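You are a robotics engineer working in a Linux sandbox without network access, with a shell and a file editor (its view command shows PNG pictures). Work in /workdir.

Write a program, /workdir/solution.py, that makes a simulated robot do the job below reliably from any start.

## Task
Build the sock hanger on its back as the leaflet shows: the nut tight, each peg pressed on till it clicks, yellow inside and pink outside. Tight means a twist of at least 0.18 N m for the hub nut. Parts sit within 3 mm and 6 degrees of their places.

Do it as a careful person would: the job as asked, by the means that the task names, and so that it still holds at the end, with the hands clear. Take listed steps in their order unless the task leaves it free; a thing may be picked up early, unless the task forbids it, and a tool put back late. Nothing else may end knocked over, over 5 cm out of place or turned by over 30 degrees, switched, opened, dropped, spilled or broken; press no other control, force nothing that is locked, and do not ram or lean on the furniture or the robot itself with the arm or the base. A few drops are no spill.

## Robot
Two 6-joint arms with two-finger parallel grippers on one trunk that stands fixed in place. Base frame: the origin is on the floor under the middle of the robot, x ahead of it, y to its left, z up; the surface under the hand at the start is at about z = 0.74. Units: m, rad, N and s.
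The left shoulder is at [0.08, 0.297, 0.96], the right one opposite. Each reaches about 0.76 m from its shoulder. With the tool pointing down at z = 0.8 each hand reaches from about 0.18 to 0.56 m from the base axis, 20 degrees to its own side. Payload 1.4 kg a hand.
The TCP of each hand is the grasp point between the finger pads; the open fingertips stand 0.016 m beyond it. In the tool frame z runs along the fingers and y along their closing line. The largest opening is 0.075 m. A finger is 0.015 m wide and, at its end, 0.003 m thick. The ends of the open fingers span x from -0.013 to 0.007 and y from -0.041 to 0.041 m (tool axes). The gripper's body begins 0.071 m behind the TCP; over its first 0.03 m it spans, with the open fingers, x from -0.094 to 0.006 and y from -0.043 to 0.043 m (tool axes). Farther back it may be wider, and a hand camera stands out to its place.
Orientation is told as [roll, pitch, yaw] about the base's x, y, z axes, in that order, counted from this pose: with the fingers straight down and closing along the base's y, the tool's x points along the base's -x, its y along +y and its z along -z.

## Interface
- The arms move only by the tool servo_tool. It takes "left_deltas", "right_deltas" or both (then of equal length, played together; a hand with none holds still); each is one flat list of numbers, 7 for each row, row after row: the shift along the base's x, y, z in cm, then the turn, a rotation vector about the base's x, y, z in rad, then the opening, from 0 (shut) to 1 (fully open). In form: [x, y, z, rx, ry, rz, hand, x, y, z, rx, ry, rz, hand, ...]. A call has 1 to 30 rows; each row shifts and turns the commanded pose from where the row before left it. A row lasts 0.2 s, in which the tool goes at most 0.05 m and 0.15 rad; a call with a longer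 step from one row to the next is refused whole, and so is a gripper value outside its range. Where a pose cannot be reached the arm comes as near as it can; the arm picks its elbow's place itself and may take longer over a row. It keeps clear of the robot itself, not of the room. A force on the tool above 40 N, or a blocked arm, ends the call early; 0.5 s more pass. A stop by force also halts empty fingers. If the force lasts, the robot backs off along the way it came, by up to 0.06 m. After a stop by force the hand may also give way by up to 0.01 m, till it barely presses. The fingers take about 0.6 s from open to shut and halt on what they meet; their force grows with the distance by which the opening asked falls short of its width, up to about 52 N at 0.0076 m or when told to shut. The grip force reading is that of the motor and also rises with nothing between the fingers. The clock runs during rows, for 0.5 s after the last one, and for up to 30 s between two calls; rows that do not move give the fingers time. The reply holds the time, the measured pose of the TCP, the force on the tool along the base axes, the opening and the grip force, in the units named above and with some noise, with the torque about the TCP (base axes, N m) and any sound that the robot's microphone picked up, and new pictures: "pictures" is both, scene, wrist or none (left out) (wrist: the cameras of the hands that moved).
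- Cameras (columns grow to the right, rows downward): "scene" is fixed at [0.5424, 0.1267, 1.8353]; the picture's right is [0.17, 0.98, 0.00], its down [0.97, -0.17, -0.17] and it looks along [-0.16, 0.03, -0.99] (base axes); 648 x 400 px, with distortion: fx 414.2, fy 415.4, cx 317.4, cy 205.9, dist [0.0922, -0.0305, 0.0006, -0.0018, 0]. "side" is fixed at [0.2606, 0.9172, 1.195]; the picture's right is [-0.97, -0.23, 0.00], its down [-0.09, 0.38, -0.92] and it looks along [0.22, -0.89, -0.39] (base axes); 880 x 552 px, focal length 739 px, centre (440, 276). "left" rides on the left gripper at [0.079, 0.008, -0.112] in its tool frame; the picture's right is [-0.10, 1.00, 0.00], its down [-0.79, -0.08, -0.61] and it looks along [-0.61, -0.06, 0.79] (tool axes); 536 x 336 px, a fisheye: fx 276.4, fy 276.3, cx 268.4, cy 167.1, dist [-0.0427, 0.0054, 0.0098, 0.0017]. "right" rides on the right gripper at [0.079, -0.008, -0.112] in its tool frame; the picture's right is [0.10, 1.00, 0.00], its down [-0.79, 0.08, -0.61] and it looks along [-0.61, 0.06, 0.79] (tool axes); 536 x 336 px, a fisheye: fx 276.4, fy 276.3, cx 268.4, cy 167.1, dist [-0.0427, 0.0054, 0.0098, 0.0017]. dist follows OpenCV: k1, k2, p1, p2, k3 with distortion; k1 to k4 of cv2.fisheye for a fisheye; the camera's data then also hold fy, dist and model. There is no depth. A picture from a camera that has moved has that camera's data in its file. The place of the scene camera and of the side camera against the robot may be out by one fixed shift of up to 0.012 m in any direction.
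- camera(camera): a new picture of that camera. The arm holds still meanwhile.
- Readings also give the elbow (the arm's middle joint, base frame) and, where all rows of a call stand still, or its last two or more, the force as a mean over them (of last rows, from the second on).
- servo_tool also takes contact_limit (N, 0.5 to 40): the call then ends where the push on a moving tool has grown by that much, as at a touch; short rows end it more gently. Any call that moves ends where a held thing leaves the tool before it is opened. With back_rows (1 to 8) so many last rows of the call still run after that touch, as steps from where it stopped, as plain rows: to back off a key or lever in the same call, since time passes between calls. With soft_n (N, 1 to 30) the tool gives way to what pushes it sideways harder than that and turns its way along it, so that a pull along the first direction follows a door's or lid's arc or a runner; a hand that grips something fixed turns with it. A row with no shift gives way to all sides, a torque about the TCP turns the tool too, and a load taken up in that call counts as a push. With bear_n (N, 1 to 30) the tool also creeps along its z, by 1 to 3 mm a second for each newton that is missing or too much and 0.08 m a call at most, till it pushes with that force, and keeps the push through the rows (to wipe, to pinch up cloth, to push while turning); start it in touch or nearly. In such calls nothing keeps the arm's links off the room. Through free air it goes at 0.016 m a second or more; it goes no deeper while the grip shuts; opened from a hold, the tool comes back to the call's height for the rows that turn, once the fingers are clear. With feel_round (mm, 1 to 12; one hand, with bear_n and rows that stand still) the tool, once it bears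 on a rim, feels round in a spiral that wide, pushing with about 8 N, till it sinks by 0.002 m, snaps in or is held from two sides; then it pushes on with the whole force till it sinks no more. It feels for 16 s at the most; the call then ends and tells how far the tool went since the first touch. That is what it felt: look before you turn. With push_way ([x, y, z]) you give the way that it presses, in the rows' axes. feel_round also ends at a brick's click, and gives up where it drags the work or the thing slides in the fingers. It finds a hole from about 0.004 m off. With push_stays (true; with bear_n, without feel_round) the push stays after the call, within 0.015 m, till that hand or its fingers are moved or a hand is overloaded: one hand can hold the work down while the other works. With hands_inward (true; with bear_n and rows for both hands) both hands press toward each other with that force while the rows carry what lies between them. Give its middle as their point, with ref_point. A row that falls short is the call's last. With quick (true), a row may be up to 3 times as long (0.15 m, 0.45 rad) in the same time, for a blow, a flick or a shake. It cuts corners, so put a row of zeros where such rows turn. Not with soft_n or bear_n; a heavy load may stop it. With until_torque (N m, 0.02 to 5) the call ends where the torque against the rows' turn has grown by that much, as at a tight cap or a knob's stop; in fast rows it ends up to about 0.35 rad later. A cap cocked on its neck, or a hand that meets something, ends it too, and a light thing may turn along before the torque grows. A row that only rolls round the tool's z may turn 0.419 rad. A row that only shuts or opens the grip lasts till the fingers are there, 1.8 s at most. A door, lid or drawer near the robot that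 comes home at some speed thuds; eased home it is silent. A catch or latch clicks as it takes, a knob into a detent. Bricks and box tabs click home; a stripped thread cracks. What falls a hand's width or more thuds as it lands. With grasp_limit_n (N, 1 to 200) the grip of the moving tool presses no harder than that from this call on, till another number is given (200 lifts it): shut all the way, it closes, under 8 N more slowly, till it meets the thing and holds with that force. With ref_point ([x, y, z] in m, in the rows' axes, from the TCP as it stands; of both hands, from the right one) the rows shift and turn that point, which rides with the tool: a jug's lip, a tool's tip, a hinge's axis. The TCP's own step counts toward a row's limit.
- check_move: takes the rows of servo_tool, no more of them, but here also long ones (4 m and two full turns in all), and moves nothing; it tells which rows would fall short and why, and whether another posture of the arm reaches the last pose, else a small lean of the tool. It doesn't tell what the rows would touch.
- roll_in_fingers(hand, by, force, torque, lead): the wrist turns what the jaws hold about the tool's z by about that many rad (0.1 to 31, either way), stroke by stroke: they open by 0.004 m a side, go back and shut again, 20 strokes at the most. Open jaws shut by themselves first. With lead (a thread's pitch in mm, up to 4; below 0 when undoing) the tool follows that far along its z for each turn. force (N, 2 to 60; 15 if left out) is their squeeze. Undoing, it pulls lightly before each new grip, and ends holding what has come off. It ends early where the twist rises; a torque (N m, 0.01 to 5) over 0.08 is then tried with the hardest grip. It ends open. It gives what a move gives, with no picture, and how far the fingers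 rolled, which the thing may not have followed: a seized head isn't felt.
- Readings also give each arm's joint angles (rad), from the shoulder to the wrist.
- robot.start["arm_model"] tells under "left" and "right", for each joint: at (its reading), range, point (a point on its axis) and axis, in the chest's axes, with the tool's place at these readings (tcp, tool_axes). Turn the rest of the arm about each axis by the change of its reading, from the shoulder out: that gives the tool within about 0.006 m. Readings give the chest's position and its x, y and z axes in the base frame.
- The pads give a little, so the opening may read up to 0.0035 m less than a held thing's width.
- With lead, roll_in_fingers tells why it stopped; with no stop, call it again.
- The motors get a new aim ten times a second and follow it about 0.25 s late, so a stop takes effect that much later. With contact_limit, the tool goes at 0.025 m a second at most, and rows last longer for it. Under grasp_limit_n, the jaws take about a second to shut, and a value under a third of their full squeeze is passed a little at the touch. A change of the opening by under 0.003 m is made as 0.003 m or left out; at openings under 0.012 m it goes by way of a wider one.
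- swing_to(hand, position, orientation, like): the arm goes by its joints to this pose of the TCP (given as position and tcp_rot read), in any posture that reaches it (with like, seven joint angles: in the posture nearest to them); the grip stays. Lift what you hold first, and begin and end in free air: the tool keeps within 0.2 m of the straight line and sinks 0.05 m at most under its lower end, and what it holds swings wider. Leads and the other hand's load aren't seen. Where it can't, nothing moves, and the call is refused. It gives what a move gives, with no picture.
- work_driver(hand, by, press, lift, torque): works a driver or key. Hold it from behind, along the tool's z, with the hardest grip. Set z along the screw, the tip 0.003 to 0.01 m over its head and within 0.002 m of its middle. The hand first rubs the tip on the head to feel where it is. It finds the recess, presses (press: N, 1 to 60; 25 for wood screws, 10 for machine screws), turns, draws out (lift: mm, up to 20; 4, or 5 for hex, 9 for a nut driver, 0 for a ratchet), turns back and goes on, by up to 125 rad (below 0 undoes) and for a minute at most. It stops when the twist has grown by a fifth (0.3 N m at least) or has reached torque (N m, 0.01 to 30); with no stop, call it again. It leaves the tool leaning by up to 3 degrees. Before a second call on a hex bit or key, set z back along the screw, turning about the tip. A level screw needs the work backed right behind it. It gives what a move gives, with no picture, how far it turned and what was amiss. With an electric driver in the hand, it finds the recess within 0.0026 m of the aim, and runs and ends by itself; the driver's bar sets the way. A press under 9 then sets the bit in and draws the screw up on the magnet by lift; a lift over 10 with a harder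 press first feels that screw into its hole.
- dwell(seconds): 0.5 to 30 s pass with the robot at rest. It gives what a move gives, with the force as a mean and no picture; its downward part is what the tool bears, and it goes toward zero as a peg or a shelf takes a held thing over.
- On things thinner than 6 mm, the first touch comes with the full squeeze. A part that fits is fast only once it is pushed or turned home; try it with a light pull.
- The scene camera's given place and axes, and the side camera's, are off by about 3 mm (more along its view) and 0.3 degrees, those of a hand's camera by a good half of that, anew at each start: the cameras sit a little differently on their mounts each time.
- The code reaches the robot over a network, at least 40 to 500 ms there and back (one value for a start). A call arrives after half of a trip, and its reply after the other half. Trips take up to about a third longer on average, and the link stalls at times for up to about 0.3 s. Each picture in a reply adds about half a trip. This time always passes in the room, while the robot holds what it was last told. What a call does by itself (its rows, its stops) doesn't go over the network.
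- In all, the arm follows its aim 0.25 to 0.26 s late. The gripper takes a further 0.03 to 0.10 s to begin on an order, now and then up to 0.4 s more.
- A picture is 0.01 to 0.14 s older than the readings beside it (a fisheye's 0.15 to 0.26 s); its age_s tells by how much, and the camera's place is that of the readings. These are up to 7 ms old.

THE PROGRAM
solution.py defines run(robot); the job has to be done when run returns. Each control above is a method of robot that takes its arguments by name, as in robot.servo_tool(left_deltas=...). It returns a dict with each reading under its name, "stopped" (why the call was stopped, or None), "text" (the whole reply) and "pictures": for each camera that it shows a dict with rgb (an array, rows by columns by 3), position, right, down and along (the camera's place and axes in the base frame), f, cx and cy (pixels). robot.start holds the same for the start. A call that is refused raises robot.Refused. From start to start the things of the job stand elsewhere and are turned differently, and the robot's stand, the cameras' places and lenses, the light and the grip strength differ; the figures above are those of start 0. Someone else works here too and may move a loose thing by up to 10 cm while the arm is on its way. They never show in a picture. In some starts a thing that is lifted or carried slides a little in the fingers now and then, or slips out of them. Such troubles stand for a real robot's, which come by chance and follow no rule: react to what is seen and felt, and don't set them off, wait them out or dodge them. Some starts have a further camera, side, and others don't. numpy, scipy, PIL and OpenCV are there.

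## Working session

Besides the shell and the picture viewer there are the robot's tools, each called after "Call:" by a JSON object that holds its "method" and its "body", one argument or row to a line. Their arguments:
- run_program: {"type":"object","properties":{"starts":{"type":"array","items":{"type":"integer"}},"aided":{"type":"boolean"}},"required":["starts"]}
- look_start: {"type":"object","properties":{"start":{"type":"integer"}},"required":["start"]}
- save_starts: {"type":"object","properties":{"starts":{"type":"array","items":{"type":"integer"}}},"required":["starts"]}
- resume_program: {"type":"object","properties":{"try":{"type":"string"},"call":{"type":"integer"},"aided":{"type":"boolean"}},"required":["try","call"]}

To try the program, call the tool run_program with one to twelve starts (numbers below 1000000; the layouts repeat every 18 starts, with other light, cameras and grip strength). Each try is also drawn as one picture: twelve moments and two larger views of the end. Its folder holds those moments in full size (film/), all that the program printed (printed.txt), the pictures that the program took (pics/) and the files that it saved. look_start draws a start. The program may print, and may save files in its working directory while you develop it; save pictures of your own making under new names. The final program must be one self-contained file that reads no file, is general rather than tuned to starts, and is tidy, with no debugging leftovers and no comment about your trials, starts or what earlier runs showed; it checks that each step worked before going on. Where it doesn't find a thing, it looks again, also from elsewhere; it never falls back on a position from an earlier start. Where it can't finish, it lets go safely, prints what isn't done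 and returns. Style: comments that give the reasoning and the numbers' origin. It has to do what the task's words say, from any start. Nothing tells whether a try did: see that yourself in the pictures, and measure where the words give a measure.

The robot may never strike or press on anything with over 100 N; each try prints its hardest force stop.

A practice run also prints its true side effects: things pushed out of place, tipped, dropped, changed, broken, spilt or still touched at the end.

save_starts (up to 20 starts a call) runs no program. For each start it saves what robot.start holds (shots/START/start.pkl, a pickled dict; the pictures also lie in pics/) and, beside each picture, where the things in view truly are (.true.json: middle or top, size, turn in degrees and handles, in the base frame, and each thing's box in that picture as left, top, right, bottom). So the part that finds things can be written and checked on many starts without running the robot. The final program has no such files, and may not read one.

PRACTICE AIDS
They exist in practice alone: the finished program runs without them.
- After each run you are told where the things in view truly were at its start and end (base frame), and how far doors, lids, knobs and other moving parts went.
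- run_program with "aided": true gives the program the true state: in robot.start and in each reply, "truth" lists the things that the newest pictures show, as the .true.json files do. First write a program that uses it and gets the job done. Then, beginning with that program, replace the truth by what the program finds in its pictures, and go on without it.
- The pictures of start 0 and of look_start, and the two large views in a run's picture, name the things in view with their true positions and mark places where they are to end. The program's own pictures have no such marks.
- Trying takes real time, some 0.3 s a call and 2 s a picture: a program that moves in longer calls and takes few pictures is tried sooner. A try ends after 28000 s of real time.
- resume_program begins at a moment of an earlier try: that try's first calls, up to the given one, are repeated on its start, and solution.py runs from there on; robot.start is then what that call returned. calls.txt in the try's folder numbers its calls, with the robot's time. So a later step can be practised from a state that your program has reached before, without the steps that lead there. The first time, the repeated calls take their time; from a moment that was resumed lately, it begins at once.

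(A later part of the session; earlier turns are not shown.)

```bash
cd /workdir; cat src/f_plan.py src/g_skills.py
```

```text
# ---------------------------------------------------------------------------------- planning

HOVER = 0.05  # a part is taken and put from straight above, through this height
SKINS = {kind: SOLIDS[kind].skin(1.5) for kind, _ in KIT}
SPARSE_SKINS = {kind: SOLIDS[kind].skin(5) for kind, _ in KIT}

# The gripper's body, the wrist behind it, and the camera on its stalk.
BODY_POINTS = Solid([block(-94, 8, 45, -101, -66), cylinder(38, -200, -101, 12, -44),
                     block(0, 62, 15, -140, -105), block(62, 108, 28, -145, -100)]).skin(12)
FINGER_POINTS = Solid(finger_pieces(1, 0), spacing=4).points


def gripper_points(opening):
    finger = FINGER_POINTS + Y * opening / 2
    return np.vstack([finger, finger * [1, -1, 1], BODY_POINTS])


class Grips:
    """The tool's poses, in a part's frame, that hold it well; each with its width and a cost."""
    LEANS = np.arange(-0.9, 0.91, 0.15)  # about the closing line, so the pads stay on the faces
    ROOM = 14 * MM                       # the fingers come down this much wider than the part

    def __init__(self, *families):
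        rows = []
        for frame, x, z, headings, width, cost in families:
            for lean in self.LEANS:
                # The fingertip is 14 mm wide; its lower corner is to reach down to z.
                tip = pose([0, 0, (z + 7 * abs(np.sin(lean))) * MM], rot(lean * Y) @ DOWN)
                rows += [(frame @ pose(x * MM * X) @ T @ tip @ pose(-16 * MM * Z), width * MM, cost)
                         for T in turn(Z, np.array(headings) * DEG)]
        self.T, self.width, self.cost = map(np.array, zip(*rows))


# Bars are held near the hole, which then hardly moves if they turn in the fingers, and best with
# the hole toward the camera, which then looks steeply down on hole and pin.
ACROSS, ANY_WAY = (0, 180), range(0, 360, 20)
GRIPS = dict(
    hub=Grips((UPRIGHT, 0, 6, ANY_WAY, 16, 0)),
    arm=Grips(*[(UPRIGHT, x, 3, [way], 12.7, cost + way / 360) for way in ACROSS
                for x, cost in ((34, 0), (50, 0.5), (90, 2))],
              *[(pose(BAR_TOP / 2 * MM * Z) @ turn(X, a * DEG), 64, -3.5, ACROSS, BAR_TOP, 0)
                for a in (90, -90)]),
    hook=Grips(*[(UPRIGHT, 29.5, 6, [way], 12.7, way / 360) for way in ACROSS]),
    disc=Grips((UPRIGHT, 0, 4.5, ANY_WAY, 29.4, 0)),
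    nut=Grips((UPRIGHT, 0, 3, ANY_WAY, 25.6, 0)),
    peg=Grips((UPRIGHT, 0, 38, ACROSS, 10.8, 0), (UPRIGHT, 0, 38, (90, 270), 14.3, 0)))

# The turns about its own upright axis that leave a part the same.
SPINS = {kind: turn(Z, np.arange(n) * 2 * np.pi / n)
         for kind, n in dict(hub=1, arm=1, hook=1, disc=18, nut=18, peg=2).items()}


def cells(points):
    k = np.rint((points[..., :2] - GRID[0, 0, :2]) / CELL).astype(int)
    return np.clip(k[..., 0], 0, GRID.shape[0] - 1), np.clip(k[..., 1], 0, GRID.shape[1] - 1)


def widened(heights, margin):
    size = 2 * int(margin / CELL) + 1
    return cv2.dilate(heights, cv2.getStructuringElement(cv2.MORPH_ELLIPSE, (size, size)))


def reach_cost(hand, T, rise=HOVER):
    """Low where the arm has room in all joints, there and above, and the tool is about upright."""
    room = np.minimum(hand.solve(T)[1], hand.solve(raised(T, rise))[1])
    return np.where(room > 0.02, 0.1 / (np.abs(room) + 0.05) + 2 * (1 + T[..., 2, 2]), np.inf)


class Relief:
    """How high things stand, as the world is now: the ground, bulky things and the parts."""

    def __init__(self, world, but=None):
        self.world, self.but = world, but
        self.ground = np.float32(world.ground(GRID))
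        parts = np.zeros_like(self.ground)
        for part in world.known():
            if part is not but and not isinstance(part.carrier, Hand):
                points = carry(part.where(), SKINS[part.kind])
                np.maximum.at(parts, cells(points), np.float32(points[:, 2]))
        # Beyond the mat's middle, what is neither bare nor small is the leaflet's easel, which
        # rises at 55 degrees, or the basket, whose rim is 8 cm up.
        covered = ~world.bare & (world.off_mat(GRID) > 0) & (GRID[..., 0] > world.mat.T[0, 3])
        covered &= distance_to(parts > 0) * CELL > 0.012
        depth = distance_to(distance_to(distance_to(~covered) * CELL > 0.04) * CELL > 0.04) * CELL
        bulky = np.where(depth > 0, TABLE_TOP + np.clip(0.03 + 1.6 * depth, 0.08, 0.33), 0)
        self.things = np.maximum(parts, np.float32(bulky))
        self.tight, self.wide = (np.maximum(self.ground, widened(self.things, margin))
                                 for margin in (4 * MM, 14 * MM))

    def grip_costs(self, hand, kind, poses):
        """For each pose of a part and each grip, the cost of having the hand there."""
        grips = GRIPS[kind]
        T = poses[..., None, :, :] @ grips.T
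        costs = reach_cost(hand, T)
        for width in np.unique(grips.width):
            some = np.isfinite(costs) & (grips.width == width)
            points = gripper_points(width + Grips.ROOM)
            costs[some] += np.concatenate([self._crowding(carry(chunk, points)) for chunk
                                           in np.array_split(T[some], 1 + some.sum() // 300)])
        return costs

    def _crowding(self, points):
        at, z = cells(points), points[..., 2]
        near = (z < np.where(self.wide[at] > MAT_TOP + MM, self.wide[at] + 0.008, 0)).any(-1)
        return np.where((z < self.tight[at] - MM).any(-1), np.inf, 0.7 * near)

    def clear(self, T, points, margin):
        points = carry(T, points)
        return (points[..., 2] > self.wide[cells(points)] + margin).all(-1)

    def route(self, hand, T, points):
        """A path of the joints to a pose: straight up as far as need be, across, and down."""
        def line(a, b):
            return np.linspace(a, b, int(np.abs(b - a).max() / 0.012) + 2)

        for vias in ([], [hand.home]):
            for level in np.arange(0.78, 1.05, 0.02):
                up, down = (hand.solve(raised(end, np.linspace(0, max(0, level - end[2, 3]), 30)))[0]
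                            for end in (hand.T, T))
                corners = [up[-1], *vias, down[-1]]
                across = np.vstack([line(a, b) for a, b in zip(corners, corners[1:])])
                if self.clear(hand.tool_at(across[::2]), points, 0.015).all():
                    return [up, across, down[::-1]]
        raise Mishap('there is no free way for the hand')

    def free_spots(self, kind, keep_off, count):
        """Places where a part can lie flat, on the mat or the table, with room for the fingers."""
        x, y, angle = np.random.default_rng(1).uniform(-1, 1, (3, 12000))
        centres = self.world.mat.T[:3, 3] + np.c_[0.2 * x - 0.06, 0.4 * y, 0 * x]
        T = pose(centres) @ turn(Z, np.pi * angle) @ pose(-SOLIDS[kind].middle * [1, 1, 0])
        points = carry(T, SPARSE_SKINS[kind][::7])
        off = self.world.off_mat(points)
        taken = self.things > 0
        taken[cells(keep_off)] = True
        free = distance_to(taken | ~(self.world.bare | (np.abs(self.world.off_mat(GRID)) < 0.012))) * CELL
        level = (off.max(1) < -6 * MM) | (off.min(1) > 8 * MM)
        T = T[level & (free[cells(points)].min(1) > 0.02)][:count]
        return self.world.set_down(SOLIDS[kind], T)


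class Plan:
    """The cheapest hand, grip and target for moving a part in one go."""

    def __init__(self, relief, part, targets, target_costs=0):
        self.part, self.cost, grips = part, np.inf, GRIPS[part.kind]
        for hand in relief.world.hands:
            pick = relief.grip_costs(hand, part.kind, part.where()) + grips.cost + part.spoilt[hand]
            if np.isfinite(pick).any() and len(targets):
                costs = pick + relief.grip_costs(hand, part.kind, targets)
                costs += np.reshape(target_costs, (-1, 1))
                if costs.min() < self.cost:
                    self.index, self.number = np.unravel_index(costs.argmin(), costs.shape)
                    self.cost, self.hand, self.target = costs.min(), hand, targets[self.index]
                    self.grip, self.width = grips.T[self.number], grips.width[self.number]


# -------------------------------------------------------------------- looking, taking and putting

class Worker:
    """What the hands can do with any part."""
    CLOSE_LOOK = 0.21  # from here the longest part just fits in above the fingers

    def __init__(self, robot):
        self.robot, self.world = robot, World(robot)
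        self.hands, self.active = self.world.hands, None

    def held(self, hand):
        return next((part for part in self.world.known() if part.carrier is hand), None)

    def move(self, hand, steps, rest=0, **options):
        """Plays rows that should meet nothing unforeseen."""
        reply = hand.play(steps, rest, **options)
        self.check_grip(hand)
        if reply['stopped']:
            raise Mishap(f'the {hand.name} arm was stopped: {reply["stopped"]}')
        return reply

    def check_grip(self, hand):
        part = self.held(hand)
        if part and hand.width < 7 * MM:  # the thinnest grip reads 10 mm
            self.world.forget(part)
            raise Mishap(f'the {part} slipped out')

    def settle(self, hand, T, within=2 * MM, at=np.zeros(3), pace=0.015, tries=5):
        """Goes straight to a pose, then corrects till that point of the tool is near enough.

        The joints stick and then jump by about 1 mm, so full corrections would overshoot.
        """
        for _ in range(tries):
            miss = carry(T, at) - carry(hand.T, at)
            if (np.linalg.norm(miss / within) < 1
                    and np.linalg.norm(rotvec(T[:3, :3] @ hand.T[:3, :3].T)) < DEG):
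                return
            self.move(hand, hand.steps_to(T, pace) * (1 if np.linalg.norm(miss) > 2.5 * MM else 0.6))
        if np.linalg.norm((carry(T, at) - carry(hand.T, at)) / (within + 4 * MM)) > 1:
            raise Mishap(f'the {hand.name} arm falls short')

    def go(self, hand, T):
        """Goes through free air to a pose, with the other arm out of the way."""
        if self.active not in (None, hand):
            self.park()
        self.active, part = hand, self.held(hand)
        points = gripper_points(max(hand.opening, hand.width))
        if part:
            points = np.vstack([points, carry(part.T, SPARSE_SKINS[part.kind])])
        self.move(hand, hand.steps_along(*Relief(self.world).route(hand, T, points)))

    def park(self):
        if self.active:
            self.go(self.active, self.active.parked)
        self.active = None

    def look(self, hand):
        reply = self.move(hand, [], rest=1, pictures='wrist')
        return self.world.see(View(reply['pictures'][hand.name]), hand)

    def look_at(self, spot, distance, hands=None, yaw=0):
        """Looks at a spot from about that far, if a free hand can get there."""
        # 17 degrees off the tool's axis is the middle of what the fingers leave of the picture.
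        ahead = Hand.CAMERA + distance * (rot(-17 * DEG * Y) @ Z)
        yaws, leans = np.meshgrid(np.arange(-1.2, 1.21, 0.2), np.arange(-0.15, 0.7, 0.1))
        T = (pose(spot) @ turn(Z, yaws.ravel()) @ turn(-Y, leans.ravel()) @ pose(R=DOWN)
             @ pose(-ahead))
        relief, points = Relief(self.world), gripper_points(Hand.FULL_OPENING)
        wish = np.where(relief.clear(T, points, 0.015), 0.5 * np.abs(yaws.ravel() - yaw), np.inf)
        options = [(reach_cost(hand, T, 0) + wish + 0.3 * (hand is not self.active), hand)
                   for hand in hands or self.hands if not self.held(hand)]
        costs, hand = min(options, key=lambda option: option[0].min())
        if np.isfinite(costs.min()):
            hand.opening = Hand.FULL_OPENING
            self.go(hand, T[costs.argmin()])
            self.look(hand)

    def survey(self):
        """Finds the mat from overhead, then lets each hand look over its half of it.

        Seeing the same things from several sides also shows each arm's errors.
        """
        for hand in self.hands:  # they start well above the table
            path = np.linspace(hand.q, hand.solve(hand.parked)[0], 150)
            self.move(hand, hand.steps_along(path))
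        for _ in range(3):
            view = View(self.robot.camera(camera='scene')['pictures']['scene'])
            if self.world.find_mat(view):
                break
        else:
            raise Mishap('the mat is not to be seen')
        self.world.note_bare_ground(view)
        for hand in self.hands:
            for x, y, yaw in ((-0.08, 0.3, 0.2), (0.1, 0.33, 0.3), (0.1, 0.1, -0.55), (-0.11, 0.1, 0)):
                self.look_at(self.world.mat.T[:3, 3] + [x, y * hand.side, 0], 0.31, [hand],
                             yaw * hand.side)

    def find_missing(self):
        """Looks all over the table, first where they were last seen, till all parts are known."""
        world = self.world
        for yaw in (0, 0.7, -0.7):
            spots = [world.mat.T[:3, 3] + [x, y, 0] for x in (-0.18, -0.06, 0.06, 0.18)
                     for y in np.arange(-0.4, 0.41, 0.16)]
            spots += [np.r_[spot[:2], MAT_TOP] for spot in world.last_seen.values()]
            while spots and world.missing():
                # Most promising is what has shown neither bare ground nor a known thing.
                strange = ~world.bare & (Relief(world).wide < MAT_TOP + MM) & world.on_table()
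                promise = np.array([strange[np.linalg.norm(GRID - spot, axis=2) < 0.1].mean()
                                    for spot in spots])
                if world.missing()[0] in world.last_seen:
                    promise -= np.linalg.norm(spots - world.last_seen[world.missing()[0]], axis=1)
                self.look_at(spots.pop(promise.argmax()), 0.27, yaw=yaw)
        if world.missing():
            raise Mishap('not to be found: ' + ', '.join(f'{c} {k}' for k, c in world.missing()))

    def inspect(self, part):
        """Makes sure from close by how a part lies."""
        for yaw in (0, 0.7):
            if part.T is not None and part.clearest < 0.8 / self.CLOSE_LOOK:
                self.look_at(part.middle(), self.CLOSE_LOOK, yaw=yaw)

    def take(self, plan):
        """Picks a part up. Returns False, with nothing touched, if it turns out to lie otherwise."""
        hand, part = plan.hand, plan.part
        planned, hand.opening = part.where() @ plan.grip, Hand.FULL_OPENING
        self.go(hand, raised(planned, HOVER))
        part.loosen(self.world.doubt(part, part.T, 2, 2))  # so the close looks count the most
        for height in (0.018, 0):  # a look from each level, since the part may be moved meanwhile
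            fit = self.look(hand).get(part)
            if part.T is None:
                return False
            T = part.where() @ plan.grip
            change = twist_between(planned, T, planned[:3, 3])
            if np.linalg.norm(change[:3]) > 0.012 or np.linalg.norm(change[3:]) > 15 * DEG:
                return False
            if height and not fit.good:
                part.clearest = 0
                raise Mishap(f'the {part} is not clearly seen')
            hand.opening = plan.width + Grips.ROOM
            self.settle(hand, raised(T, height), 1.2 * MM)
        hand.opening = 0
        self.move(hand, [], rest=1)
        if abs(hand.width + MM - plan.width) > 3 * MM:  # the pads give by about 1 mm
            part.clearest = 0
            raise Mishap(f'the fingers shut to {hand.width / MM:.0f} mm on the {part}')
        # The fingers centre the part and turn its faces to theirs; the rest stays as it was seen.
        part.give_to(hand)
        part.loosen(spread([0.5, 2, 0.5], [2, 1, 3]), np.zeros(3))
        part.tie(inverse(plan.grip), spread([10, 0.4, 10], [1, 20, 1]), np.zeros(3))
        self.settle(hand, raised(hand.T, 0.025), 6 * MM, pace=0.01)
        return True

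    def look_at_load(self, part):
        """Looks at a held part, which may have slid in the fingers, and at what is below it."""
        fits = self.look(part.carrier)
        if not fits[part].good:
            raise Mishap(f'the {part} is not clearly seen in the fingers')
        return fits

    def let_go(self, hand, carrier=None):
        """Opens just wide enough to clear the part, and draws up."""
        part = self.held(hand)
        if part:
            part.give_to(carrier)
            part.loosen(spread(1, 1.5))
        hand.opening = min(hand.width + 12 * MM, Hand.FULL_OPENING)
        hand.play([], rest=2)
        self.settle(hand, raised(hand.T, 0.04), 0.01)

    def put_down(self, part, target):
        """Lays a held part on the mat or the table."""
        hand = part.carrier
        self.go(hand, raised(target, HOVER) @ inverse(part.T))
        self.look_at_load(part)
        self.settle(hand, raised(target, 6 * MM) @ inverse(part.T), 1.5 * MM)
        self.move(hand, hand.steps_to(raised(target, -MM) @ inverse(part.T), 4 * MM))
        self.let_go(hand)
        self.world.lay(part, 2, 3)
        hand.opening = Hand.FULL_OPENING
        self.move(hand, [], rest=1)
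        self.look(hand)
```

```bash
cd /workdir; cat src/h_job.py; cat dev/rec.py dev/main1.py dev/main2.py dev/build.py dev/ed.py
```

```text
# ----------------------------------------------------------------------------------- the job

# Where each kind of part ends up on the hub, and how far above that it begins to engage.
ON_HUB = dict(
    arm=turn(Z, np.array(ARM_SLOTS) * DEG) @ pose(PIN_CIRCLE * MM * X),
    hook=pose([PIN_CIRCLE * MM * X]),
    disc=pose([HEAD_TOP * MM * Z]),
    nut=pose([(HEAD_TOP + 13) * MM * Z]))
ON_ARM = {colour: pose(np.array([x, 0, BAR_TOP]) * MM) for colour, x in STUDS.items()}
ENTRY = dict(arm=10.2 * MM, hook=10.2 * MM, disc=21.9 * MM, nut=8.9 * MM, peg=7.9 * MM)

# The whole hanger, in the hub's frame.
HANGER = np.vstack([SPARSE_SKINS['hub']] + [carry(T, SPARSE_SKINS[kind]) for kind in ('arm', 'hook')
                                            for T in ON_HUB[kind]])


class Mounting:
    """Bringing the hole of a held part onto its pin, bolt or stud."""
    GIVE = 0.15 * MM  # per newton: the arm bends by that much more than its joints tell

    def __init__(self, job, part, carrier, seat):
        self.job, self.part, self.carrier, self.seat = job, part, carrier, seat
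        self.hand, self.entry = part.carrier, ENTRY[part.kind]

    def tool(self, gap):
        """The tool's pose with the hole that far above the pin's top."""
        return raised(self.carrier.where() @ self.seat, self.entry + gap) @ inverse(self.part.T)

    def depth(self):
        """How far the hole is below the pin's top while the hand presses."""
        height = (inverse(self.carrier.where() @ self.seat) @ self.part.where())[2, 3]
        return self.entry - height - self.GIVE * max(0, self.hand.force[2])

    def sight(self):
        return self.hand.T[:3, :3] @ unit(self.part.T[:3, 3] - Hand.CAMERA)

    def approach(self):
        job, hand, above = self.job, self.hand, self.tool(0.035)
        # The fingers hide what is right below them, so the first look is from farther back.
        ahead = carry(inverse(above), self.carrier.where()[:3, 3])[0]
        job.go(hand, pose(-unit(above[:3, 0] * [1, 1, 0]) * np.clip(0.01 - ahead, 0, 0.07)) @ above)
        fits = job.look_at_load(self.part)
        if not any(fits[part].good for part in job.world.hanger() if part in fits):
            raise Mishap('the hanger is not clearly seen')
        job.settle(hand, self.tool(0.035), 5 * MM)
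        job.settle(hand, self.tool(8 * MM), 2 * MM, self.part.T[:3, 3])
        job.look_at_load(self.part)

    def aim(self, aside):
        T = pose(aside * unit(self.sight() * [1, 1, 0])) @ self.tool(3.5 * MM)
        self.job.settle(self.hand, T, np.array([0.6, 0.6, 2]) * MM, self.part.T[:3, 3], tries=8)

    def press(self, force, rest=10, **options):
        """Pushes straight down. The robot may end such a call by itself, which is no mishap."""
        reply = self.hand.play([], rest, bear_n=force, push_way=[0, 0, -1], **options)
        self.job.world.jolt(1, 1)
        self.job.check_grip(self.hand)
        return reply

    def lift(self, height):
        self.job.settle(self.hand, raised(self.hand.T, height), 4 * MM, pace=0.005)

    def engage(self):
        """Tries till the pin is in the hole."""
        for _ in range(4):
            self.approach()
            for aside in (0, 0, 1.3 * MM, -1.3 * MM):
                self.aim(aside)
                self.press(6)
                if self.depth() > 5 * MM:
                    return
                # A picture leaves open how far along the line of sight the hole is. Now that
                # it rests on the pin's top, its height settles that.
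                shift = 0.8 * self.depth() * self.sight() / self.sight()[2]
                self.part.T = pose(shift @ self.hand.T[:3, :3]) @ self.part.T
                self.lift(5 * MM)
            # Feeling round comes last, since it tends to drag the light hanger along.
            self.aim(0)
            self.press(8, 3, feel_round=4)
            if self.depth() > 5 * MM:
                return
            self.lift(0.03)
        raise Mishap(f'the {self.part} does not go on')


class Job(Worker):
    """The leaflet's steps."""

    def __init__(self, robot):
        super().__init__(robot)
        self.hub, self.station = self.world.hub, None

    def loose(self, kind=None, colour=None):
        return [part for part in self.world.known() if part.carrier is None
                and kind in (None, part.kind) and colour in (None, part.colour)]

    def choose_station(self):
        """The place for the hub at which the hands best reach the nut and all the studs.

        The arms lie diagonally, so that the mat is under each stud when its peg is pressed on.
        """
        x, y, quarter = (a.ravel() for a in np.meshgrid(
            (-0.018, 0, 0.018), np.arange(-0.12, 0.121, 0.02), range(4), indexing='ij'))
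        stations = self.world.mat.T @ pose(np.c_[x, y, 0 * x]) @ turn(Z, quarter * np.pi / 2)

        def costs(kind, start, targets):
            grips, targets = GRIPS[kind], targets[..., None, :, :] @ SPINS[kind]
            return np.min([(reach_cost(hand, start @ grips.T) + grips.cost + reach_cost(
                hand, targets[..., None, :, :] @ grips.T)).min((-1, -2)) for hand in self.hands], 0)

        # Studs and nut lie the same whichever way the hook points.
        total = []
        for T in stations[::4]:
            turning = T @ ON_HUB['nut'] @ SPINS['nut'] @ pose(0.02 * Z, DOWN)
            cost = min(np.sort(reach_cost(hand, turning))[3] for hand in self.hands)
            cost = min(3 * cost, 40)
            for colour, stud in ON_ARM.items():
                table = np.array([costs('peg', peg.where(), T @ ON_HUB['arm'] @ stud)
                                  for peg in self.loose('peg', colour)]).clip(0, 15)
                cost += 0.5 * table[linear_sum_assignment(table)].sum()
            total += [cost] * 4
        total += costs('hub', self.hub.where(), stations).clip(0, 5)
        total += costs('hook', self.loose('hook')[0].where(), stations @ ON_HUB['hook']).clip(0, 4)
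        outline = cKDTree(HANGER[:, :2])
        for part in self.loose():
            points = carry(inverse(stations) @ part.where(), SPARSE_SKINS[part.kind][::3])
            gap = outline.query(points[..., :2])[0].min(1)
            if part.kind == 'peg':  # it stays on its holder pin till its turn comes
                total += 50 * ramp(gap, 0.05, 0.015) ** 2
            elif part is not self.hub:
                total += 0.7 * (gap < 0.015)
        self.station = stations[total.argmin()]

    def in_the_way(self, part, target):
        """The loose parts that lie where this one, or the fingers round it, are to go."""
        outline = cKDTree(carry(target, SPARSE_SKINS[part.kind])[:, :2])
        return [other for other in self.loose() if other not in (part, self.hub) and other.kind != 'peg'
                and outline.query(carry(other.where(), SPARSE_SKINS[other.kind])[:, :2])[0].min() < 0.016]

    def move_aside(self, part, targets=None):
        """Lays a part down outside the hanger's place; if targets are given, handy for those."""
        relief, grips = Relief(self.world, part), GRIPS[part.kind]
        spots = relief.free_spots(part.kind, carry(self.station, HANGER), 70)
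        costs = 2 * np.linalg.norm(carry(spots, part.solid.middle) - part.middle(), axis=1)
        if targets is not None:
            costs += np.min([(relief.grip_costs(hand, part.kind, spots) + grips.cost
                              + relief.grip_costs(hand, part.kind, targets).min(0)).min(1)
                             for hand in self.hands], 0).clip(0, 20)
        plan = Plan(relief, part, spots, costs)
        if not np.isfinite(plan.cost):
            raise Mishap(f'the {part} is out of reach')
        if self.take(plan):
            self.put_down(part, plan.target)

    def fetch(self, part, target):
        """One move toward having the part in a hand that can take it to the target.

        Returns the plan once it is held; before that the way is cleared, or the part is laid
        down where it can be taken in a better grip.
        """
        blocking = self.in_the_way(part, target)
        moving = blocking[0] if blocking else part
        self.inspect(moving)
        if moving.T is None or self.world.missing():
            return None
        if blocking:
            return self.move_aside(moving)
        targets = target @ SPINS[part.kind]
        plan = Plan(Relief(self.world, part), part, targets)
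        # How high a leaning part lies isn't known well enough to bring its hole over a pin.
        if plan.cost > 6 or self.world.may_lean(part, part.T):
            return self.move_aside(part, targets)
        return plan if self.take(plan) else None

    def place_hub(self):
        if self.station is None:
            self.choose_station()
        miss = twist_between(self.hub.where(), self.station, self.hub.middle())
        if np.linalg.norm(miss[:2]) < 6 * MM and abs(miss[5]) < 3 * DEG:
            return True
        plan = self.fetch(self.hub, self.station)
        if plan:
            self.put_down(self.hub, plan.target)
        return False

    def free_seats(self, kind, colour):
        """Each free place for such a part, as (carrier, pose on it)."""
        parts = self.world.known()
        seats = ([(arm, ON_ARM[colour]) for arm in parts if arm.kind == 'arm'] if kind == 'peg'
                 else [(self.hub, T) for T in ON_HUB[kind]])
        return [(carrier, T) for carrier, T in seats if not any(
            part.carrier is carrier and part.kind == kind
            and np.linalg.norm((part.T - T)[:2, 3]) < 0.015 for part in parts)]

    def choose(self, kind, colour):
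        """Shares the loose parts out among the free seats, and takes the easiest pair."""
        parts, seats = self.loose(kind, colour), self.free_seats(kind, colour)
        table, blocked = np.zeros((2, len(parts), len(seats)))
        for i, part in enumerate(parts):
            relief = Relief(self.world, part)
            for j, (carrier, T) in enumerate(seats):
                table[i, j] = min(Plan(relief, part, carrier.where() @ T @ SPINS[kind]).cost, 8)
                blocked[i, j] = len(self.in_the_way(part, carrier.where() @ T))
        i, j = min(zip(*linear_sum_assignment(table)), key=lambda ij: table[ij] + 9 * blocked[ij])
        return parts[i], seats[j]

    def mount_next(self, kind, colour):
        """One move toward having all such parts on. Returns whether they are."""
        if not self.free_seats(kind, colour):
            return True
        part, (carrier, seat) = self.choose(kind, colour)
        plan = self.fetch(part, carrier.where() @ seat)
        if plan:
            self.mount(part, carrier, seat @ SPINS[kind][plan.index])
        return False

    def mount(self, part, carrier, seat):
        hand, mounting = part.carrier, Mounting(self, part, carrier, seat)
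        mounting.engage()
        mounting.press(6)
        self.let_go(hand, carrier)
        part.put(seat, spread([0.3, 0.3, 0.3], [0.3, 0.3, 1.5]), carrier)
        hand.opening = Hand.FULL_OPENING
        self.move(hand, [], rest=1)
        self.look(hand)

import pickle, time, traceback, os
np.set_printoptions(precision=2, suppress=True, linewidth=170)
class Stop(Exception): pass
class Rec:
    """Dev: records all calls."""
    def __init__(s, robot):
        s.robot, s.start, s.Refused, s.log, s.base = robot, robot.start, robot.Refused, [], 0
        s.log.append(('start', {}, s.pack(robot.start))); s.last = robot.start
    def pack(s, r):
        r = dict(r); r['pictures'] = {k: dict(v, rgb=cv2.imencode('.png', v['rgb'])[1].tobytes()) for k, v in r.get('pictures', {}).items()}
        return r
    def __getattr__(s, name):
        def call(**kw):
            r = getattr(s.robot, name)(**kw); s.log.append((name, kw, s.pack(r))); s.last = r if 't' in r else s.last; return r
        return call
    def n(s): return s.base + len(s.log) - 1
    def save(s): pickle.dump(s.log, open('log.pkl', 'wb'))
class _P(pickle.Pickler):
    def persistent_id(s, o):
        if isinstance(o, Rec): return ('robot',)
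        if isinstance(o, Solid): return ('solid', [k for k, v in SOLIDS.items() if v is o][0])
        if isinstance(o, type) and globals().get(o.__name__) is o and o.__module__ == Rec.__module__: return ('class', o.__name__)
class _U(pickle.Unpickler):
    def persistent_load(s, p): return s.robot if p[0] == 'robot' else SOLIDS[p[1]] if p[0] == 'solid' else globals()[p[1]]
def snapshot(robot, obj):
    os.makedirs('snap', exist_ok=True)
    with open(f'snap/{robot.n()}.pkl', 'wb') as f: _P(f).dump((robot.last['t'], obj))
def restore(robot, path):
    u = _U(open(path, 'rb')); u.robot = robot; t, obj = u.load()
    if robot is not None:
        robot.base = int(os.path.basename(path)[:-4])
        if abs(t - robot.start['t']) > 0.01: print('SNAPSHOT TIME', t, robot.start['t'])
    return obj
def overlay(w, view, hand, scale=2, parts=None):
    im = cv2.resize((255 * (view.rgb / 255) ** 0.8).astype(np.uint8), None, fx=scale, fy=scale, interpolation=cv2.INTER_CUBIC)
    for p in parts or w.known():
        e = Edges(view, p.solid, p.where(), w.blockers(view, hand, p.where(), p))
        for px, ol in zip(e.pixels, e.outline):
            cv2.circle(im, tuple(int(v) for v in ((px + 0.5) * scale - 0.5) * 16), 8, (255, 0, 0) if ol else (255, 120, 0), -1, cv2.LINE_AA, 4)
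    return im
def instrument(robot):
    os.makedirs('ov', exist_ok=True)
    trace = open('trace.txt', 'w', buffering=1)
    def say(*a): print(f'[{robot.n()} t{robot.last["t"]:.0f}]', *a, file=trace)
    see = World.see
    def see2(w, view, hand):
        t0 = time.time(); fits = see(w, view, hand)
        cv2.imwrite(f'ov/{robot.n():04d}.jpg', overlay(w, view, hand)[..., ::-1])
        say('  see', hand.name, f'{time.time() - t0:.1f}s', ' '.join(f'{p.colour[0]}{p.kind}{"*" if p.carrier is hand else ""}:{f.seen:.1f}/{f.support:.2f}' for p, f in fits.items() if f.seen > 0), 'missing', len(w.known()), w.missing()[:3])
        return fits
    World.see = see2
    def wrapm(cls, name, desc):
        f = getattr(cls, name)
        def g(s, *a, **k):
            say(name, desc(s, *a, **k)); return f(s, *a, **k)
        setattr(cls, name, g)
    def pp(T): return f'{T[:3, 3] / MM} yaw {heading(T) / DEG:.0f} tilt {tilt(T) / DEG:.0f}'
    wrapm(Worker, 'take', lambda s, p: f'{p.part} {p.hand.name} cost {p.cost:.1f} at {pp(p.part.where())} lean {180 - tilt(p.grip) / DEG:.0f} w {p.width / MM:.0f} to {pp(p.target)}')
    wrapm(Worker, 'put_down', lambda s, p, T: f'{p} {pp(T)}')
    wrapm(Worker, 'look_at', lambda s, spot, d, *a, **k: f'{spot} {d}')
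    def truth(p):
        ts = robot.last.get('truth', []); ts = ts['things'] if isinstance(ts, dict) else ts
        c = [t for t in ts if p.kind == [k for k in ('nut', 'peg', 'arm', 'hub', 'hook', 'disc') if k in t['name']][0]]
        t = min(c, key=lambda t: np.linalg.norm(t['centre'] - p.middle()), default=None)
        return t if t and np.linalg.norm(t['centre'] - p.middle()) < 0.04 else None
    def err(p):
        t = truth(p)
        if t is None: return None
        dy = wrap((t['yaw'] + (90 if p.kind == 'hub' else 0)) * DEG - heading(p.where()))
        if p.kind == 'peg': dy = wrap(2 * dy) / 2
        return np.r_[(t['centre'] - p.middle()) / MM, 0 if p.kind in ('disc', 'nut') else dy / DEG, t['tilt'] - tilt(p.where()) / DEG]
    ctx = {}
    def rel():
        part, carrier, seat = ctx['m']; d = inverse(carrier.where() @ seat) @ part.where()
        return f'{d[:3, 3] / MM} rot {rotvec(d[:3, :3]) / DEG}'
    init = Mounting.__init__
    def init2(s, job, *a): ctx['m'] = a; init(s, job, *a)
    Mounting.__init__ = init2
    lal = Worker.look_at_load
    def lal2(s, part):
        try: return lal(s, part)
        finally:
            if part.T is not None:
                a, b = err(part), err(ctx['m'][1]) if 'm' in ctx and ctx['m'][0] is part else None
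                say('    inhand', part.T[:3, 3] / MM, 'err', a, 'carrier err', b, 'REL', None if a is None or b is None else (ctx['m'][1].where() @ ctx['m'][2])[:3, :3].T @ (a - b)[:3])
    Worker.look_at_load = lal2
    press = Mounting.press
    def press2(s, force, *a, **o):
        ctx['m'] = s.part, s.carrier, s.seat; before = rel().split('rot')[0]
        t0 = robot.last['t']; r = press(s, force, *a, **o)
        say('PRESS', s.part.kind, force, o, f'{r["t"] - t0:.0f}s', before, '->', rel(), f'depth {s.depth() / MM:.1f} f {s.hand.force[2]:.1f}', extra(r)); return r
    Mounting.press = press2
    regain = World._regain
    def regain2(w, view, hand):
        a = w.hub.T; regain(w, view, hand)
        if a is not w.hub.T: say('REGAIN', pp(a), '->', pp(w.hub.T))
    World._regain = regain2
    say.err, say.pp, say.rel, say.ctx = err, pp, rel, ctx
    return say
def extra(r): return {k[-22:]: (r[k][20:110] if k == 'stopped' else r[k]) for k in r if not k.startswith(('left_', 'right_', 'chest', 'text', 'pic', 'truth')) and k != 't' and r[k] is not None and 'allow a turn' not in k}

def run(robot):
    robot = Rec(robot); say = instrument(robot)
    job = Job(robot)
    try:
        job.survey()
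        for step, args in ((job.place_hub, ()), (job.mount_next, ('arm', 'white')), (job.mount_next, ('hook', 'teal')), (job.mount_next, ('disc', 'white'))):
            for k in range(14):
                snapshot(robot, job)
                job.find_missing()
                if step(*args): break
        print('done at', robot.n())
    except Exception: print(traceback.format_exc()[-500:]); snapshot(robot, job)
    finally: robot.save()

def steps_round(hand, axis, angle, rows):
    start = hand.tool_at(hand.q); c = carry(start @ inverse(hand.T), axis)
    T = hand.linkage.forward(hand.solve(pose(c) @ turn(Z, np.linspace(0, angle, rows + 1)) @ pose(-c) @ start)[0])
    return np.array([twist_between(a, b, a[:3, 3]) for a, b in zip(T, T[1:])])

def run(robot):
    robot = Rec(robot); say = instrument(robot)
    job, part = restore(robot, '/workdir/runs/019_start0/snap/286.pkl')
    hand = job.hands[0]
    def tr():
        ts = robot.last.get('truth', [])
        n, h = [[t for t in ts if name in t['name']] for name in ('nut', 'r hub')]
        return f"nut {n[0]['centre']} {n[0]['yaw']} t{n[0]['tilt']} hub {h[0]['yaw']} rel {(n[0]['yaw'] - h[0]['yaw']) % 360}" if n and h else (n, h)
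    try:
        def tool(h, yaw=0.75): return pose(part.where()[:3, 3] + (0.016 + 0.004 + h) * Z, rot(yaw * Z) @ DOWN)
        job.go(hand, tool(0.02))
        for k in range(9):
            hand.opening = 0.06
            job.settle(hand, tool(0.0), 2 * MM); job.look(hand); say(tr(), 'est', part.middle() / MM)
            job.settle(hand, tool(0), MM)
            snapshot(robot, (job, part))
            hand.opening = 0; hand.play([], 1)
            r = hand.play([], 5, bear_n=12, push_way=[0, 0, -1]); say('   pressed', hand.width, hand.force, r['left_torque'])
            y0 = heading(hand.T); t0 = r['t']
            r = hand.play(steps_round(hand, part.middle(), -3.3, 25), bear_n=12, push_way=[0, 0, -1], until_torque=0.2, pictures='wrist')
            say(f'   turned {(y0 - heading(hand.T)) % 6.283:.2f} {r["t"] - t0:.0f}s', hand.force, r['left_torque'], extra(r), tr(), f'tilt {180 - tilt(hand.T) / DEG:.1f}', hand.T[:3, 3] / MM)
            hand.opening = 0.06; hand.play([], 2)
            job.hub.loosen(spread([3, 3, 0], [0, 0, 5])); part.loosen(spread([0, 0, 1], 0))
            job.move(hand, steps_round(hand, part.middle(), wrap(0.75 - heading(hand.T @ pose(R=DOWN)) - 2) + 2, 25))
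        job.look(hand); say(tr())
    except Exception: print(traceback.format_exc()[-500:])
    finally: robot.save()
"""build.py [extra files...]: joins src/*.py (and dev extras) into solution.py"""
import sys, glob
files = sorted(glob.glob('/workdir/src/[a-z]_*.py')) + sys.argv[1:]
open('/workdir/solution.py', 'w').write(''.join(open(f).read() for f in files))
def sub(f, a, b):
    f = '/workdir/' + f
    s = open(f).read(); assert s.count(a) == 1, (f, s.count(a), a); open(f, 'w').write(s.replace(a, b))
def cut(f, a, b, new):
    """replace from a up to (not including) b; b None = end"""
    f = '/workdir/' + f
    s = open(f).read(); assert s.count(a) == 1, (f, s.count(a), a); i = s.index(a); j = len(s) if b is None else s.index(b, i + 1)
    open(f, 'w').write(s[:i] + new + s[j:])
A, B, C, D, E, F, G, H = ['src/' + n + '.py' for n in 'a_geometry b_models c_vision d_state e_world f_plan g_skills h_job'.split()]
```

```bash
cd /workdir; cat src/c_vision.py; cat dev/lib.py
```

```text
# ------------------------------------------------------------------------------------ vision

def colour_maps(rgb):
    """For each colour that matters, how surely each pixel has it (0 to 1).

    The ratios of red and blue to green hardly change with shade or exposure.
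    """
    light = np.log(cv2.GaussianBlur(rgb.astype(np.float32), (0, 0), 0.7) + 6)
    u, v, top = light[..., 0] - light[..., 1], light[..., 2] - light[..., 1], light.max(2)
    lit = ramp(top, np.log(26), np.log(40))
    purple = v / np.maximum(u, 0.1)
    maps = dict(
        teal=ramp(u, -0.28, -0.5) * ramp(v, 0.3, 0.15) * ramp(v - u, 0.2, 0.4) * lit,
        yellow=ramp(v, -0.7, -1.0) * ramp(u, 0.0, 0.1) * ramp(u, 0.7, 0.55) * lit,
        pink=ramp(u, 0.25, 0.45) * ramp(purple, 0.08, 0.2) * lit,
        red=ramp(u, 0.6, 0.9) * ramp(purple, 0.2, 0.1) * ramp(v, -0.45, -0.3) * lit,
        white=(ramp(u, -0.12, -0.05) * ramp(u, 0.3, 0.2) * ramp(v, -0.4, -0.28)
               * ramp(v, 0.25, 0.12) * ramp(top, np.log(60), np.log(95))),
        blue=ramp(v, 0.1, 0.25) * ramp(u, 0.2, 0.05) * ramp(u + v, -0.3, -0.1),
        green=ramp(u, -0.05, -0.12) * ramp(v, -0.05, -0.12) * ramp(v - u, 0.3, 0.15))
    maps['ground'] = np.maximum(maps['blue'], maps['green'])
    return {name: values.astype(np.float32) for name, values in maps.items()}


def look_up(image, pixels):
    """The image's values between pixels; cv2.remap takes only maps of modest width."""
    flat = pixels.reshape(-1, 2).astype(np.float32)
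    padded = np.pad(flat, ((0, 1024 - len(flat) % 1024), (0, 0))).reshape(-1, 1024, 2)
    values = cv2.remap(image, padded, None, cv2.INTER_LINEAR, borderMode=cv2.BORDER_REPLICATE)
    return values.reshape(-1, *image.shape[2:])[:len(flat)].reshape(
        *pixels.shape[:-1], *image.shape[2:])


class View:
    """A picture with its lens and, in T, the best guess at its camera's pose."""

    def __init__(self, picture):
        self.rgb = picture['rgb'].astype(np.float32)
        self.colours = colour_maps(self.rgb)
        self.size = np.array(self.rgb.shape[1::-1])
        self.pixels = np.dstack(np.meshgrid(*map(np.arange, self.size)))
        self.f = np.array([picture['f'], picture.get('fy', picture['f'])])
        self.centre = np.array([picture['cx'], picture['cy']])
        self.dist = picture.get('dist', np.zeros(5))
        self.fisheye = picture.get('model') == 'fisheye'
        axes = np.c_[picture['right'], picture['down'], picture['along']]
        self.T = self.given = pose(picture['position'], rot(rotvec(axes)))

    def _lens(self, flat):
        """Where the lens puts a ray; rays are told by their angle for a fisheye, else by slope."""
        k, r2 = self.dist, (flat ** 2).sum(-1, keepdims=True)
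        if self.fisheye:
            return flat * (1 + r2 * (k[0] + r2 * (k[1] + r2 * (k[2] + r2 * k[3]))))
        skew = np.array([k[3], k[2]])
        radial = 1 + r2 * (k[0] + r2 * (k[1] + r2 * k[4]))
        return flat * (radial + 2 * (flat @ skew)[..., None]) + r2 * skew

    def project(self, points):
        p = (points - self.T[:3, 3]) @ self.T[:3, :3]
        r = np.linalg.norm(p[..., :2], axis=-1, keepdims=True) + 1e-12
        scale = np.arctan2(r, p[..., 2:]) / r if self.fisheye else 1 / p[..., 2:]
        return self._lens(p[..., :2] * scale) * self.f + self.centre

    def at_height(self, pixels, z):
        """Where the pixels' rays come down to a height; rays that don't are taken far away."""
        flat = wanted = (pixels - self.centre) / self.f
        for _ in range(8):
            flat = flat + 0.8 * (wanted - self._lens(flat))
        r = np.linalg.norm(flat, axis=-1, keepdims=True) + 1e-12
        angle = r if self.fisheye else np.arctan(r)
        rays = np.concatenate([flat / r * np.sin(angle), np.cos(angle)], -1) @ self.T[:3, :3].T
        return self.T[:3, 3] + rays * (z - self.T[2, 3]) / np.minimum(rays[..., 2:], -1e-3)

    def shows(self, pixels):
        inside = ((pixels > 4) & (pixels < self.size - 5)).all(-1)
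        if self.fisheye:  # its corners are dark
            inside &= np.linalg.norm(pixels - self.centre, axis=-1) < 0.52 * self.size[0]
        return inside

    def distance(self, points):
        return np.linalg.norm(points - self.T[:3, 3], axis=-1)

    def blobs(self, colour, where):
        mask = np.uint8(where & (self.colours[colour] > 0.5))
        count, labels = cv2.connectedComponents(
            cv2.morphologyEx(mask, cv2.MORPH_OPEN, np.ones((3, 3))))
        return [labels == k for k in range(1, count)]

    def silhouette(self, solid, T, mask=None, corner=(0, 0)):
        mask = np.zeros(self.size[::-1], np.uint8) if mask is None else mask
        pixels = (self.project(carry(T, solid.corners)) - corner) * 8
        for piece in np.split(pixels, np.cumsum([len(p) for p in solid.pieces[:-1]])):
            cv2.fillConvexPoly(mask, cv2.convexHull(np.int32(piece)), 1, shift=3)
        return mask


class Edges:
    """The points of a solid's edges that a view should show, and how they move with the solid."""

    def __init__(self, view, solid, T, blockers):
        eye = carry(inverse(T), view.T[:3, 3])
        sight = unit(eye - solid.points)
        f1, f2 = (solid.n1 * sight).sum(1), (solid.n2 * sight).sum(1)
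        contour = ((f1 > 0) != (f2 > 0)) & solid.convex
        k = np.flatnonzero(contour | (solid.sharp & (f1 > 0.1) & (f2 > 0.1)))
        bulge = unit(solid.n1[k] + solid.n2[k])
        out = unit(np.cross(solid.along[k], sight[k]))
        out *= np.where((out * bulge).sum(1) < 0, -1, 1)[:, None]
        starts = solid.points[k] + 0.2 * MM * bulge + 0.3 * MM * sight[k]
        seen = ~solid.blocks(starts, eye)
        k, out, starts = k[seen], out[seen], carry(T, starts[seen])
        # On the outline the part's colour ends; other edges have the part on both sides.
        outline = contour[k] & ~solid.blocks(solid.points[k] + MM * out - 0.2 * sight[k], eye)
        points, out = carry(T, solid.points[k]), out @ T[:3, :3].T
        sunk = (points[:, 2] < MAT_TOP + CLOTH) & (solid is not SOLIDS['mat'])
        pixels = view.project(points)
        seen = view.shows(pixels)
        for other, at in blockers:
            back = inverse(at)
            seen[seen] = ~other.blocks(carry(back, starts[seen]), carry(back, view.T[:3, 3]))
        self.whole = outline.sum()
        points, out, along = points[seen], out[seen], solid.along[k[seen]] @ T[:3, :3].T
        self.pixels, self.outline, self.sunk = pixels[seen], outline[seen], sunk[seen]
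        self.along = unit(view.project(points + 0.1 * MM * along) - self.pixels)
        moved = (view.project(points + 0.1 * MM * out) - self.pixels) / (0.1 * MM)
        moved -= self.along * (moved * self.along).sum(1, keepdims=True)
        self.out = unit(moved)
        gain = out * np.linalg.norm(moved, axis=1, keepdims=True)
        self.jacobian = np.c_[gain, np.cross(points - carry(T, solid.middle), gain)]
        # A bar's few end points say as much as the many along its sides.
        self.rarity = 1 / (4 + ((self.out @ self.out[self.outline].T) ** 2).sum(1))

    def across(self, offsets, part=slice(None)):
        return self.pixels[part, None] + offsets[..., None] * self.out[part, None]

    def find(self, view, colour, reach):
        """For each point, how many pixels farther out the picture has an edge, and how clear."""
        steps = np.arange(-reach - 2, reach + 2.01, 0.5)
        lines = self.across(steps)
        rgb = sum(look_up(view.rgb, lines + k * self.along[:, None]) for k in (-0.8, 0, 0.8)) / 3
        slope, ends = np.zeros((2, *rgb.shape[:2]))
        slope[:, 2:-2] = np.linalg.norm(rgb[:, 4:] - rgb[:, :-4], axis=2) / 2
        own = look_up(view.colours[colour], lines)
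        ends[:, 4:-4] = own[:, :-8] * (1 - own[:, 8:])
        peak = (slope >= np.roll(slope, 1, 1)) & (slope > np.roll(slope, -1, 1))
        merit = np.sqrt(slope) * peak * np.where(self.outline[:, None], 0.25 + ends, 1)
        merit *= np.exp(-0.8 * (steps / reach) ** 2) * (np.abs(steps) <= reach)
        rows, best = np.arange(len(merit)), np.clip(merit.argmax(1), 3, len(steps) - 4)
        a, b, c = (slope[rows, best + k] for k in (-1, 0, 1))
        found = steps[best] + np.clip(0.25 * (a - c) / np.minimum(a - 2 * b + c, -1e-6), -1, 1)
        # Blur makes the brighter side look up to half a pixel wider than it is.
        inner, outer = (rgb[rows, best + k] @ [0.3, 0.59, 0.11] for k in (-3, 3))
        found -= 0.5 * (inner - outer) / (inner + outer + 1)
        clear = ramp(b, 3, 14) * (merit[rows, best] > 0)
        return found, clear * np.where(self.outline, 0.3 + 0.7 * ends[rows, best], 0.8)


def scattered(rounds, count, size):
    """Trial steps for a random search: from none to long, each in only some of the directions."""
    random, shape = np.random.default_rng(0), (rounds, count, size)
    return random.normal(size=shape) * (random.random(shape) < 0.6) * np.linspace(0, 1.5, count)[:, None]


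class Fit:
    """A solid's pose fitted to one view, starting from a guess with the given covariance.

    T            the pose found
    seen         the share of the outline that lies in view
    support      the share of that outline which the picture bears out
    score        edges borne out less edges missed, to choose between look-alike poses
    information  and pull: what the picture says about the twist from the guess, for the filter
    """
    LEAST_POINTS = 12
    NOISE = 0.8  # pixels
    SWELL = 0.4  # pixels
    TRIALS = scattered(3, 500, 6)

    def __init__(self, view, solid, colour, guess, covariance, blockers):
        self.T, self.seen, self.support, self.score, self.good = guess, 0, 0, -np.inf, False
        self.information, self.pull = np.zeros((6, 6)), np.zeros(6)
        middle, twist = carry(guess, solid.middle), np.zeros(6)
        edges = Edges(view, solid, guess, blockers)
        if edges.outline.sum() < self.LEAST_POINTS:
            return
        doubt = np.sqrt(np.average((edges.jacobian @ covariance * edges.jacobian).sum(1),
                                   weights=edges.rarity))
        if doubt > 2:
            twist = self._rough(view.colours[colour], edges, covariance, doubt)
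        for reach in [r for r in (14, 8, 5) if r < 2 * doubt] + [3, 2]:
            edges = Edges(view, solid, twisted(guess, twist, middle), blockers)
            if edges.outline.sum() < self.LEAST_POINTS:
                return
            found, clear = edges.find(view, colour, reach)
            J, outline, step, misses = edges.jacobian, edges.outline, np.zeros(6), found
            for _ in range(4):  # least squares, heeding ever less the points that disagree
                weight = clear * np.where(edges.sunk, 0.1, 1) / self.NOISE ** 2
                weight /= 1 + (misses / (reach / 3)) ** 2
                # The whole outline may look too wide or too narrow, which says nothing of distance.
                share = weight * outline / (weight @ outline + self.SWELL ** -2)
                heeded = weight[:, None] * (J - np.outer(outline, share @ J))
                self.information = J.T @ heeded
                self.pull = self.information @ twist + found @ heeded
                step = covariance @ np.linalg.solve(
                    np.eye(6) + self.information @ covariance, self.pull) - twist
                misses = found - J @ step
                misses -= outline * np.clip(share @ misses, -1, 1)
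            twist = twist + step
        slack = np.where(edges.sunk, 2.5, 1)
        match = clear * np.exp(-0.5 * (misses / slack) ** 2)
        self.T = twisted(guess, twist, middle)
        self.seen = edges.outline.sum() / edges.whole
        say = np.sqrt(edges.rarity)
        say /= say[edges.outline].mean()
        # Where the part lies in deep shade, no edge is to be expected.
        lit = 0.3 + ramp(look_up(view.rgb, edges.across(np.array([-1.5]))).max((1, 2)), 30, 70)
        self.support = np.average(match, weights=say * lit * edges.outline)
        self.good = self.support > 0.42
        self.edges, self.twist = edges, twist
        self.score = (say * (match - 0.25))[~edges.sunk].sum()
        self.score += 60 * self._hole_contrast(view, solid)
        self.score *= 1 if self.T[2, 2] > 0.6 else 0.8  # most parts lie the right way up

    def _hole_contrast(self, view, solid):
        """How much darker the hole is than the face round it; a hole that isn't there counts against."""
        for centre, radius, facing in solid.holes:
            if facing @ unit(carry(inverse(self.T), view.T[:3, 3]) - centre) > 0.4:
                rings = centre + np.array([0.45, 1.55])[:, None, None] * ring(radius, 0, 12)
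                pixels = view.project(carry(self.T, rings))
                if view.shows(pixels).all():
                    hole, face = np.median(look_up(view.rgb, pixels).max(2), axis=1)
                    return ramp(hole / (face + 1), 0.95, 0.6) - 0.5
        return 0

    def _rough(self, own, edges, covariance, doubt):
        """Of many likely twists, the one whose outline best parts the colour from the rest."""
        values, vectors = np.linalg.eigh(covariance)
        scale = np.sqrt(np.maximum(values, 0))[:, None] * vectors.T
        shares = np.cumsum(edges.rarity * edges.outline)
        some = np.searchsorted(shares, np.linspace(0.005, 0.995, 80) * shares[-1])
        best = np.zeros(6)
        for trials, gap in zip(self.TRIALS, 1.5 + doubt / np.array([5, 7, 12])):
            shifts = edges.jacobian[some] @ ((best + trials) @ scale).T
            blurred = cv2.GaussianBlur(own, (0, 0), gap / 2)
            contrast = (look_up(blurred, edges.across(shifts - gap, some))
                        - look_up(blurred, edges.across(shifts + gap, some)))
            best = best + trials[np.argmax(contrast.mean(0) - 0.005 * ((best + trials) ** 2).sum(1))]
        return best @ scale
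import glob, pickle, json, sys, time
for _f in sorted(glob.glob('/workdir/src/[a-z]_*.py')): exec(compile(open(_f).read(), _f, 'exec'))
exec(compile(open('/workdir/dev/rec.py').read(), 'rec.py', 'exec'))
def unpack(r):
    r = dict(r); r['pictures'] = {k: dict(v, rgb=cv2.imdecode(np.frombuffer(v['rgb'], np.uint8), 1)) for k, v in r['pictures'].items()}; return r
def load_log(run): return pickle.load(open(f'/workdir/runs/{run}/log.pkl', 'rb'))
class Fake:
    def __init__(s, start): s.start = start
def truth_of(st):
    T = {}
    for s in (st % 18, st % 18 + 18):
        for f in glob.glob(f'/workdir/shots/{s}/pics/*.true.json'):
            for t in json.load(open(f))['things']: T[(t['name'], tuple(np.round(t['centre'], 2)))] = t
    return list(T.values())
def kind_of(t):
    n = t['name']; kind = [k for k in ('nut', 'peg', 'arm', 'hub', 'hook', 'disc') if k in n][0]
    return kind, dict(nut='red', arm='white', disc='white', hub='teal', hook='teal').get(kind) or n.split()[0]
def pose_of(t):
    kind = kind_of(t)[0]; R = turn(Z, (t['yaw'] + (90 if kind == 'hub' else 0)) * DEG)
    return pose([*t['centre'][:2], t['foot_top_z'][0]]) @ R @ pose(-SOLIDS[kind].middle * [1, 1, 0])
def sheet(ims, cols, out='/workdir/v/m1.png'):
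    ims = list(ims) + [ims[0] * 0] * (-len(ims) % cols)
    cv2.imwrite(out, np.vstack([np.hstack(ims[i:i + cols]) for i in range(0, len(ims), cols)])[..., ::-1])
class Replay(Rec):
    """Plays back a log; calls must come in the same order (moves may be dropped or added)."""
    def __init__(s, run, at):
        s.all = load_log(run); s.base0 = int(open(f'/workdir/runs/{run}/trace.txt').read(12).split()[0][1:]) if s.all[0][2]['t'] > 0 else 0
        s.k = at - s.base0; s.start = s.last = unpack(s.all[s.k][2]); s.Refused = KeyError
    def n(s): return s.k + s.base0
    def __getattr__(s, name):
        def call(**kw):
            if s.k + 1 >= len(s.all): raise Stop('log over')
            if kw.get('pictures') or name == 'camera':
                while not s.all[s.k + 1][2]['pictures']: s.k += 1
            elif s.all[s.k + 1][2]['pictures']: return dict(s.last, pictures={})
            s.k += 1; r = unpack(s.all[s.k][2]); s.last = r if 't' in r else s.last
            return r
        return call
def replay(run, snap):
    import os
    robot = Replay(run, int(os.path.basename(snap)[:-4])); obj = restore(robot, snap if snap[0] == '/' else f'/workdir/runs/{snap}')
    os.makedirs('/tmp/rp', exist_ok=True); os.chdir('/tmp/rp'); return robot, obj, instrument(robot)
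```

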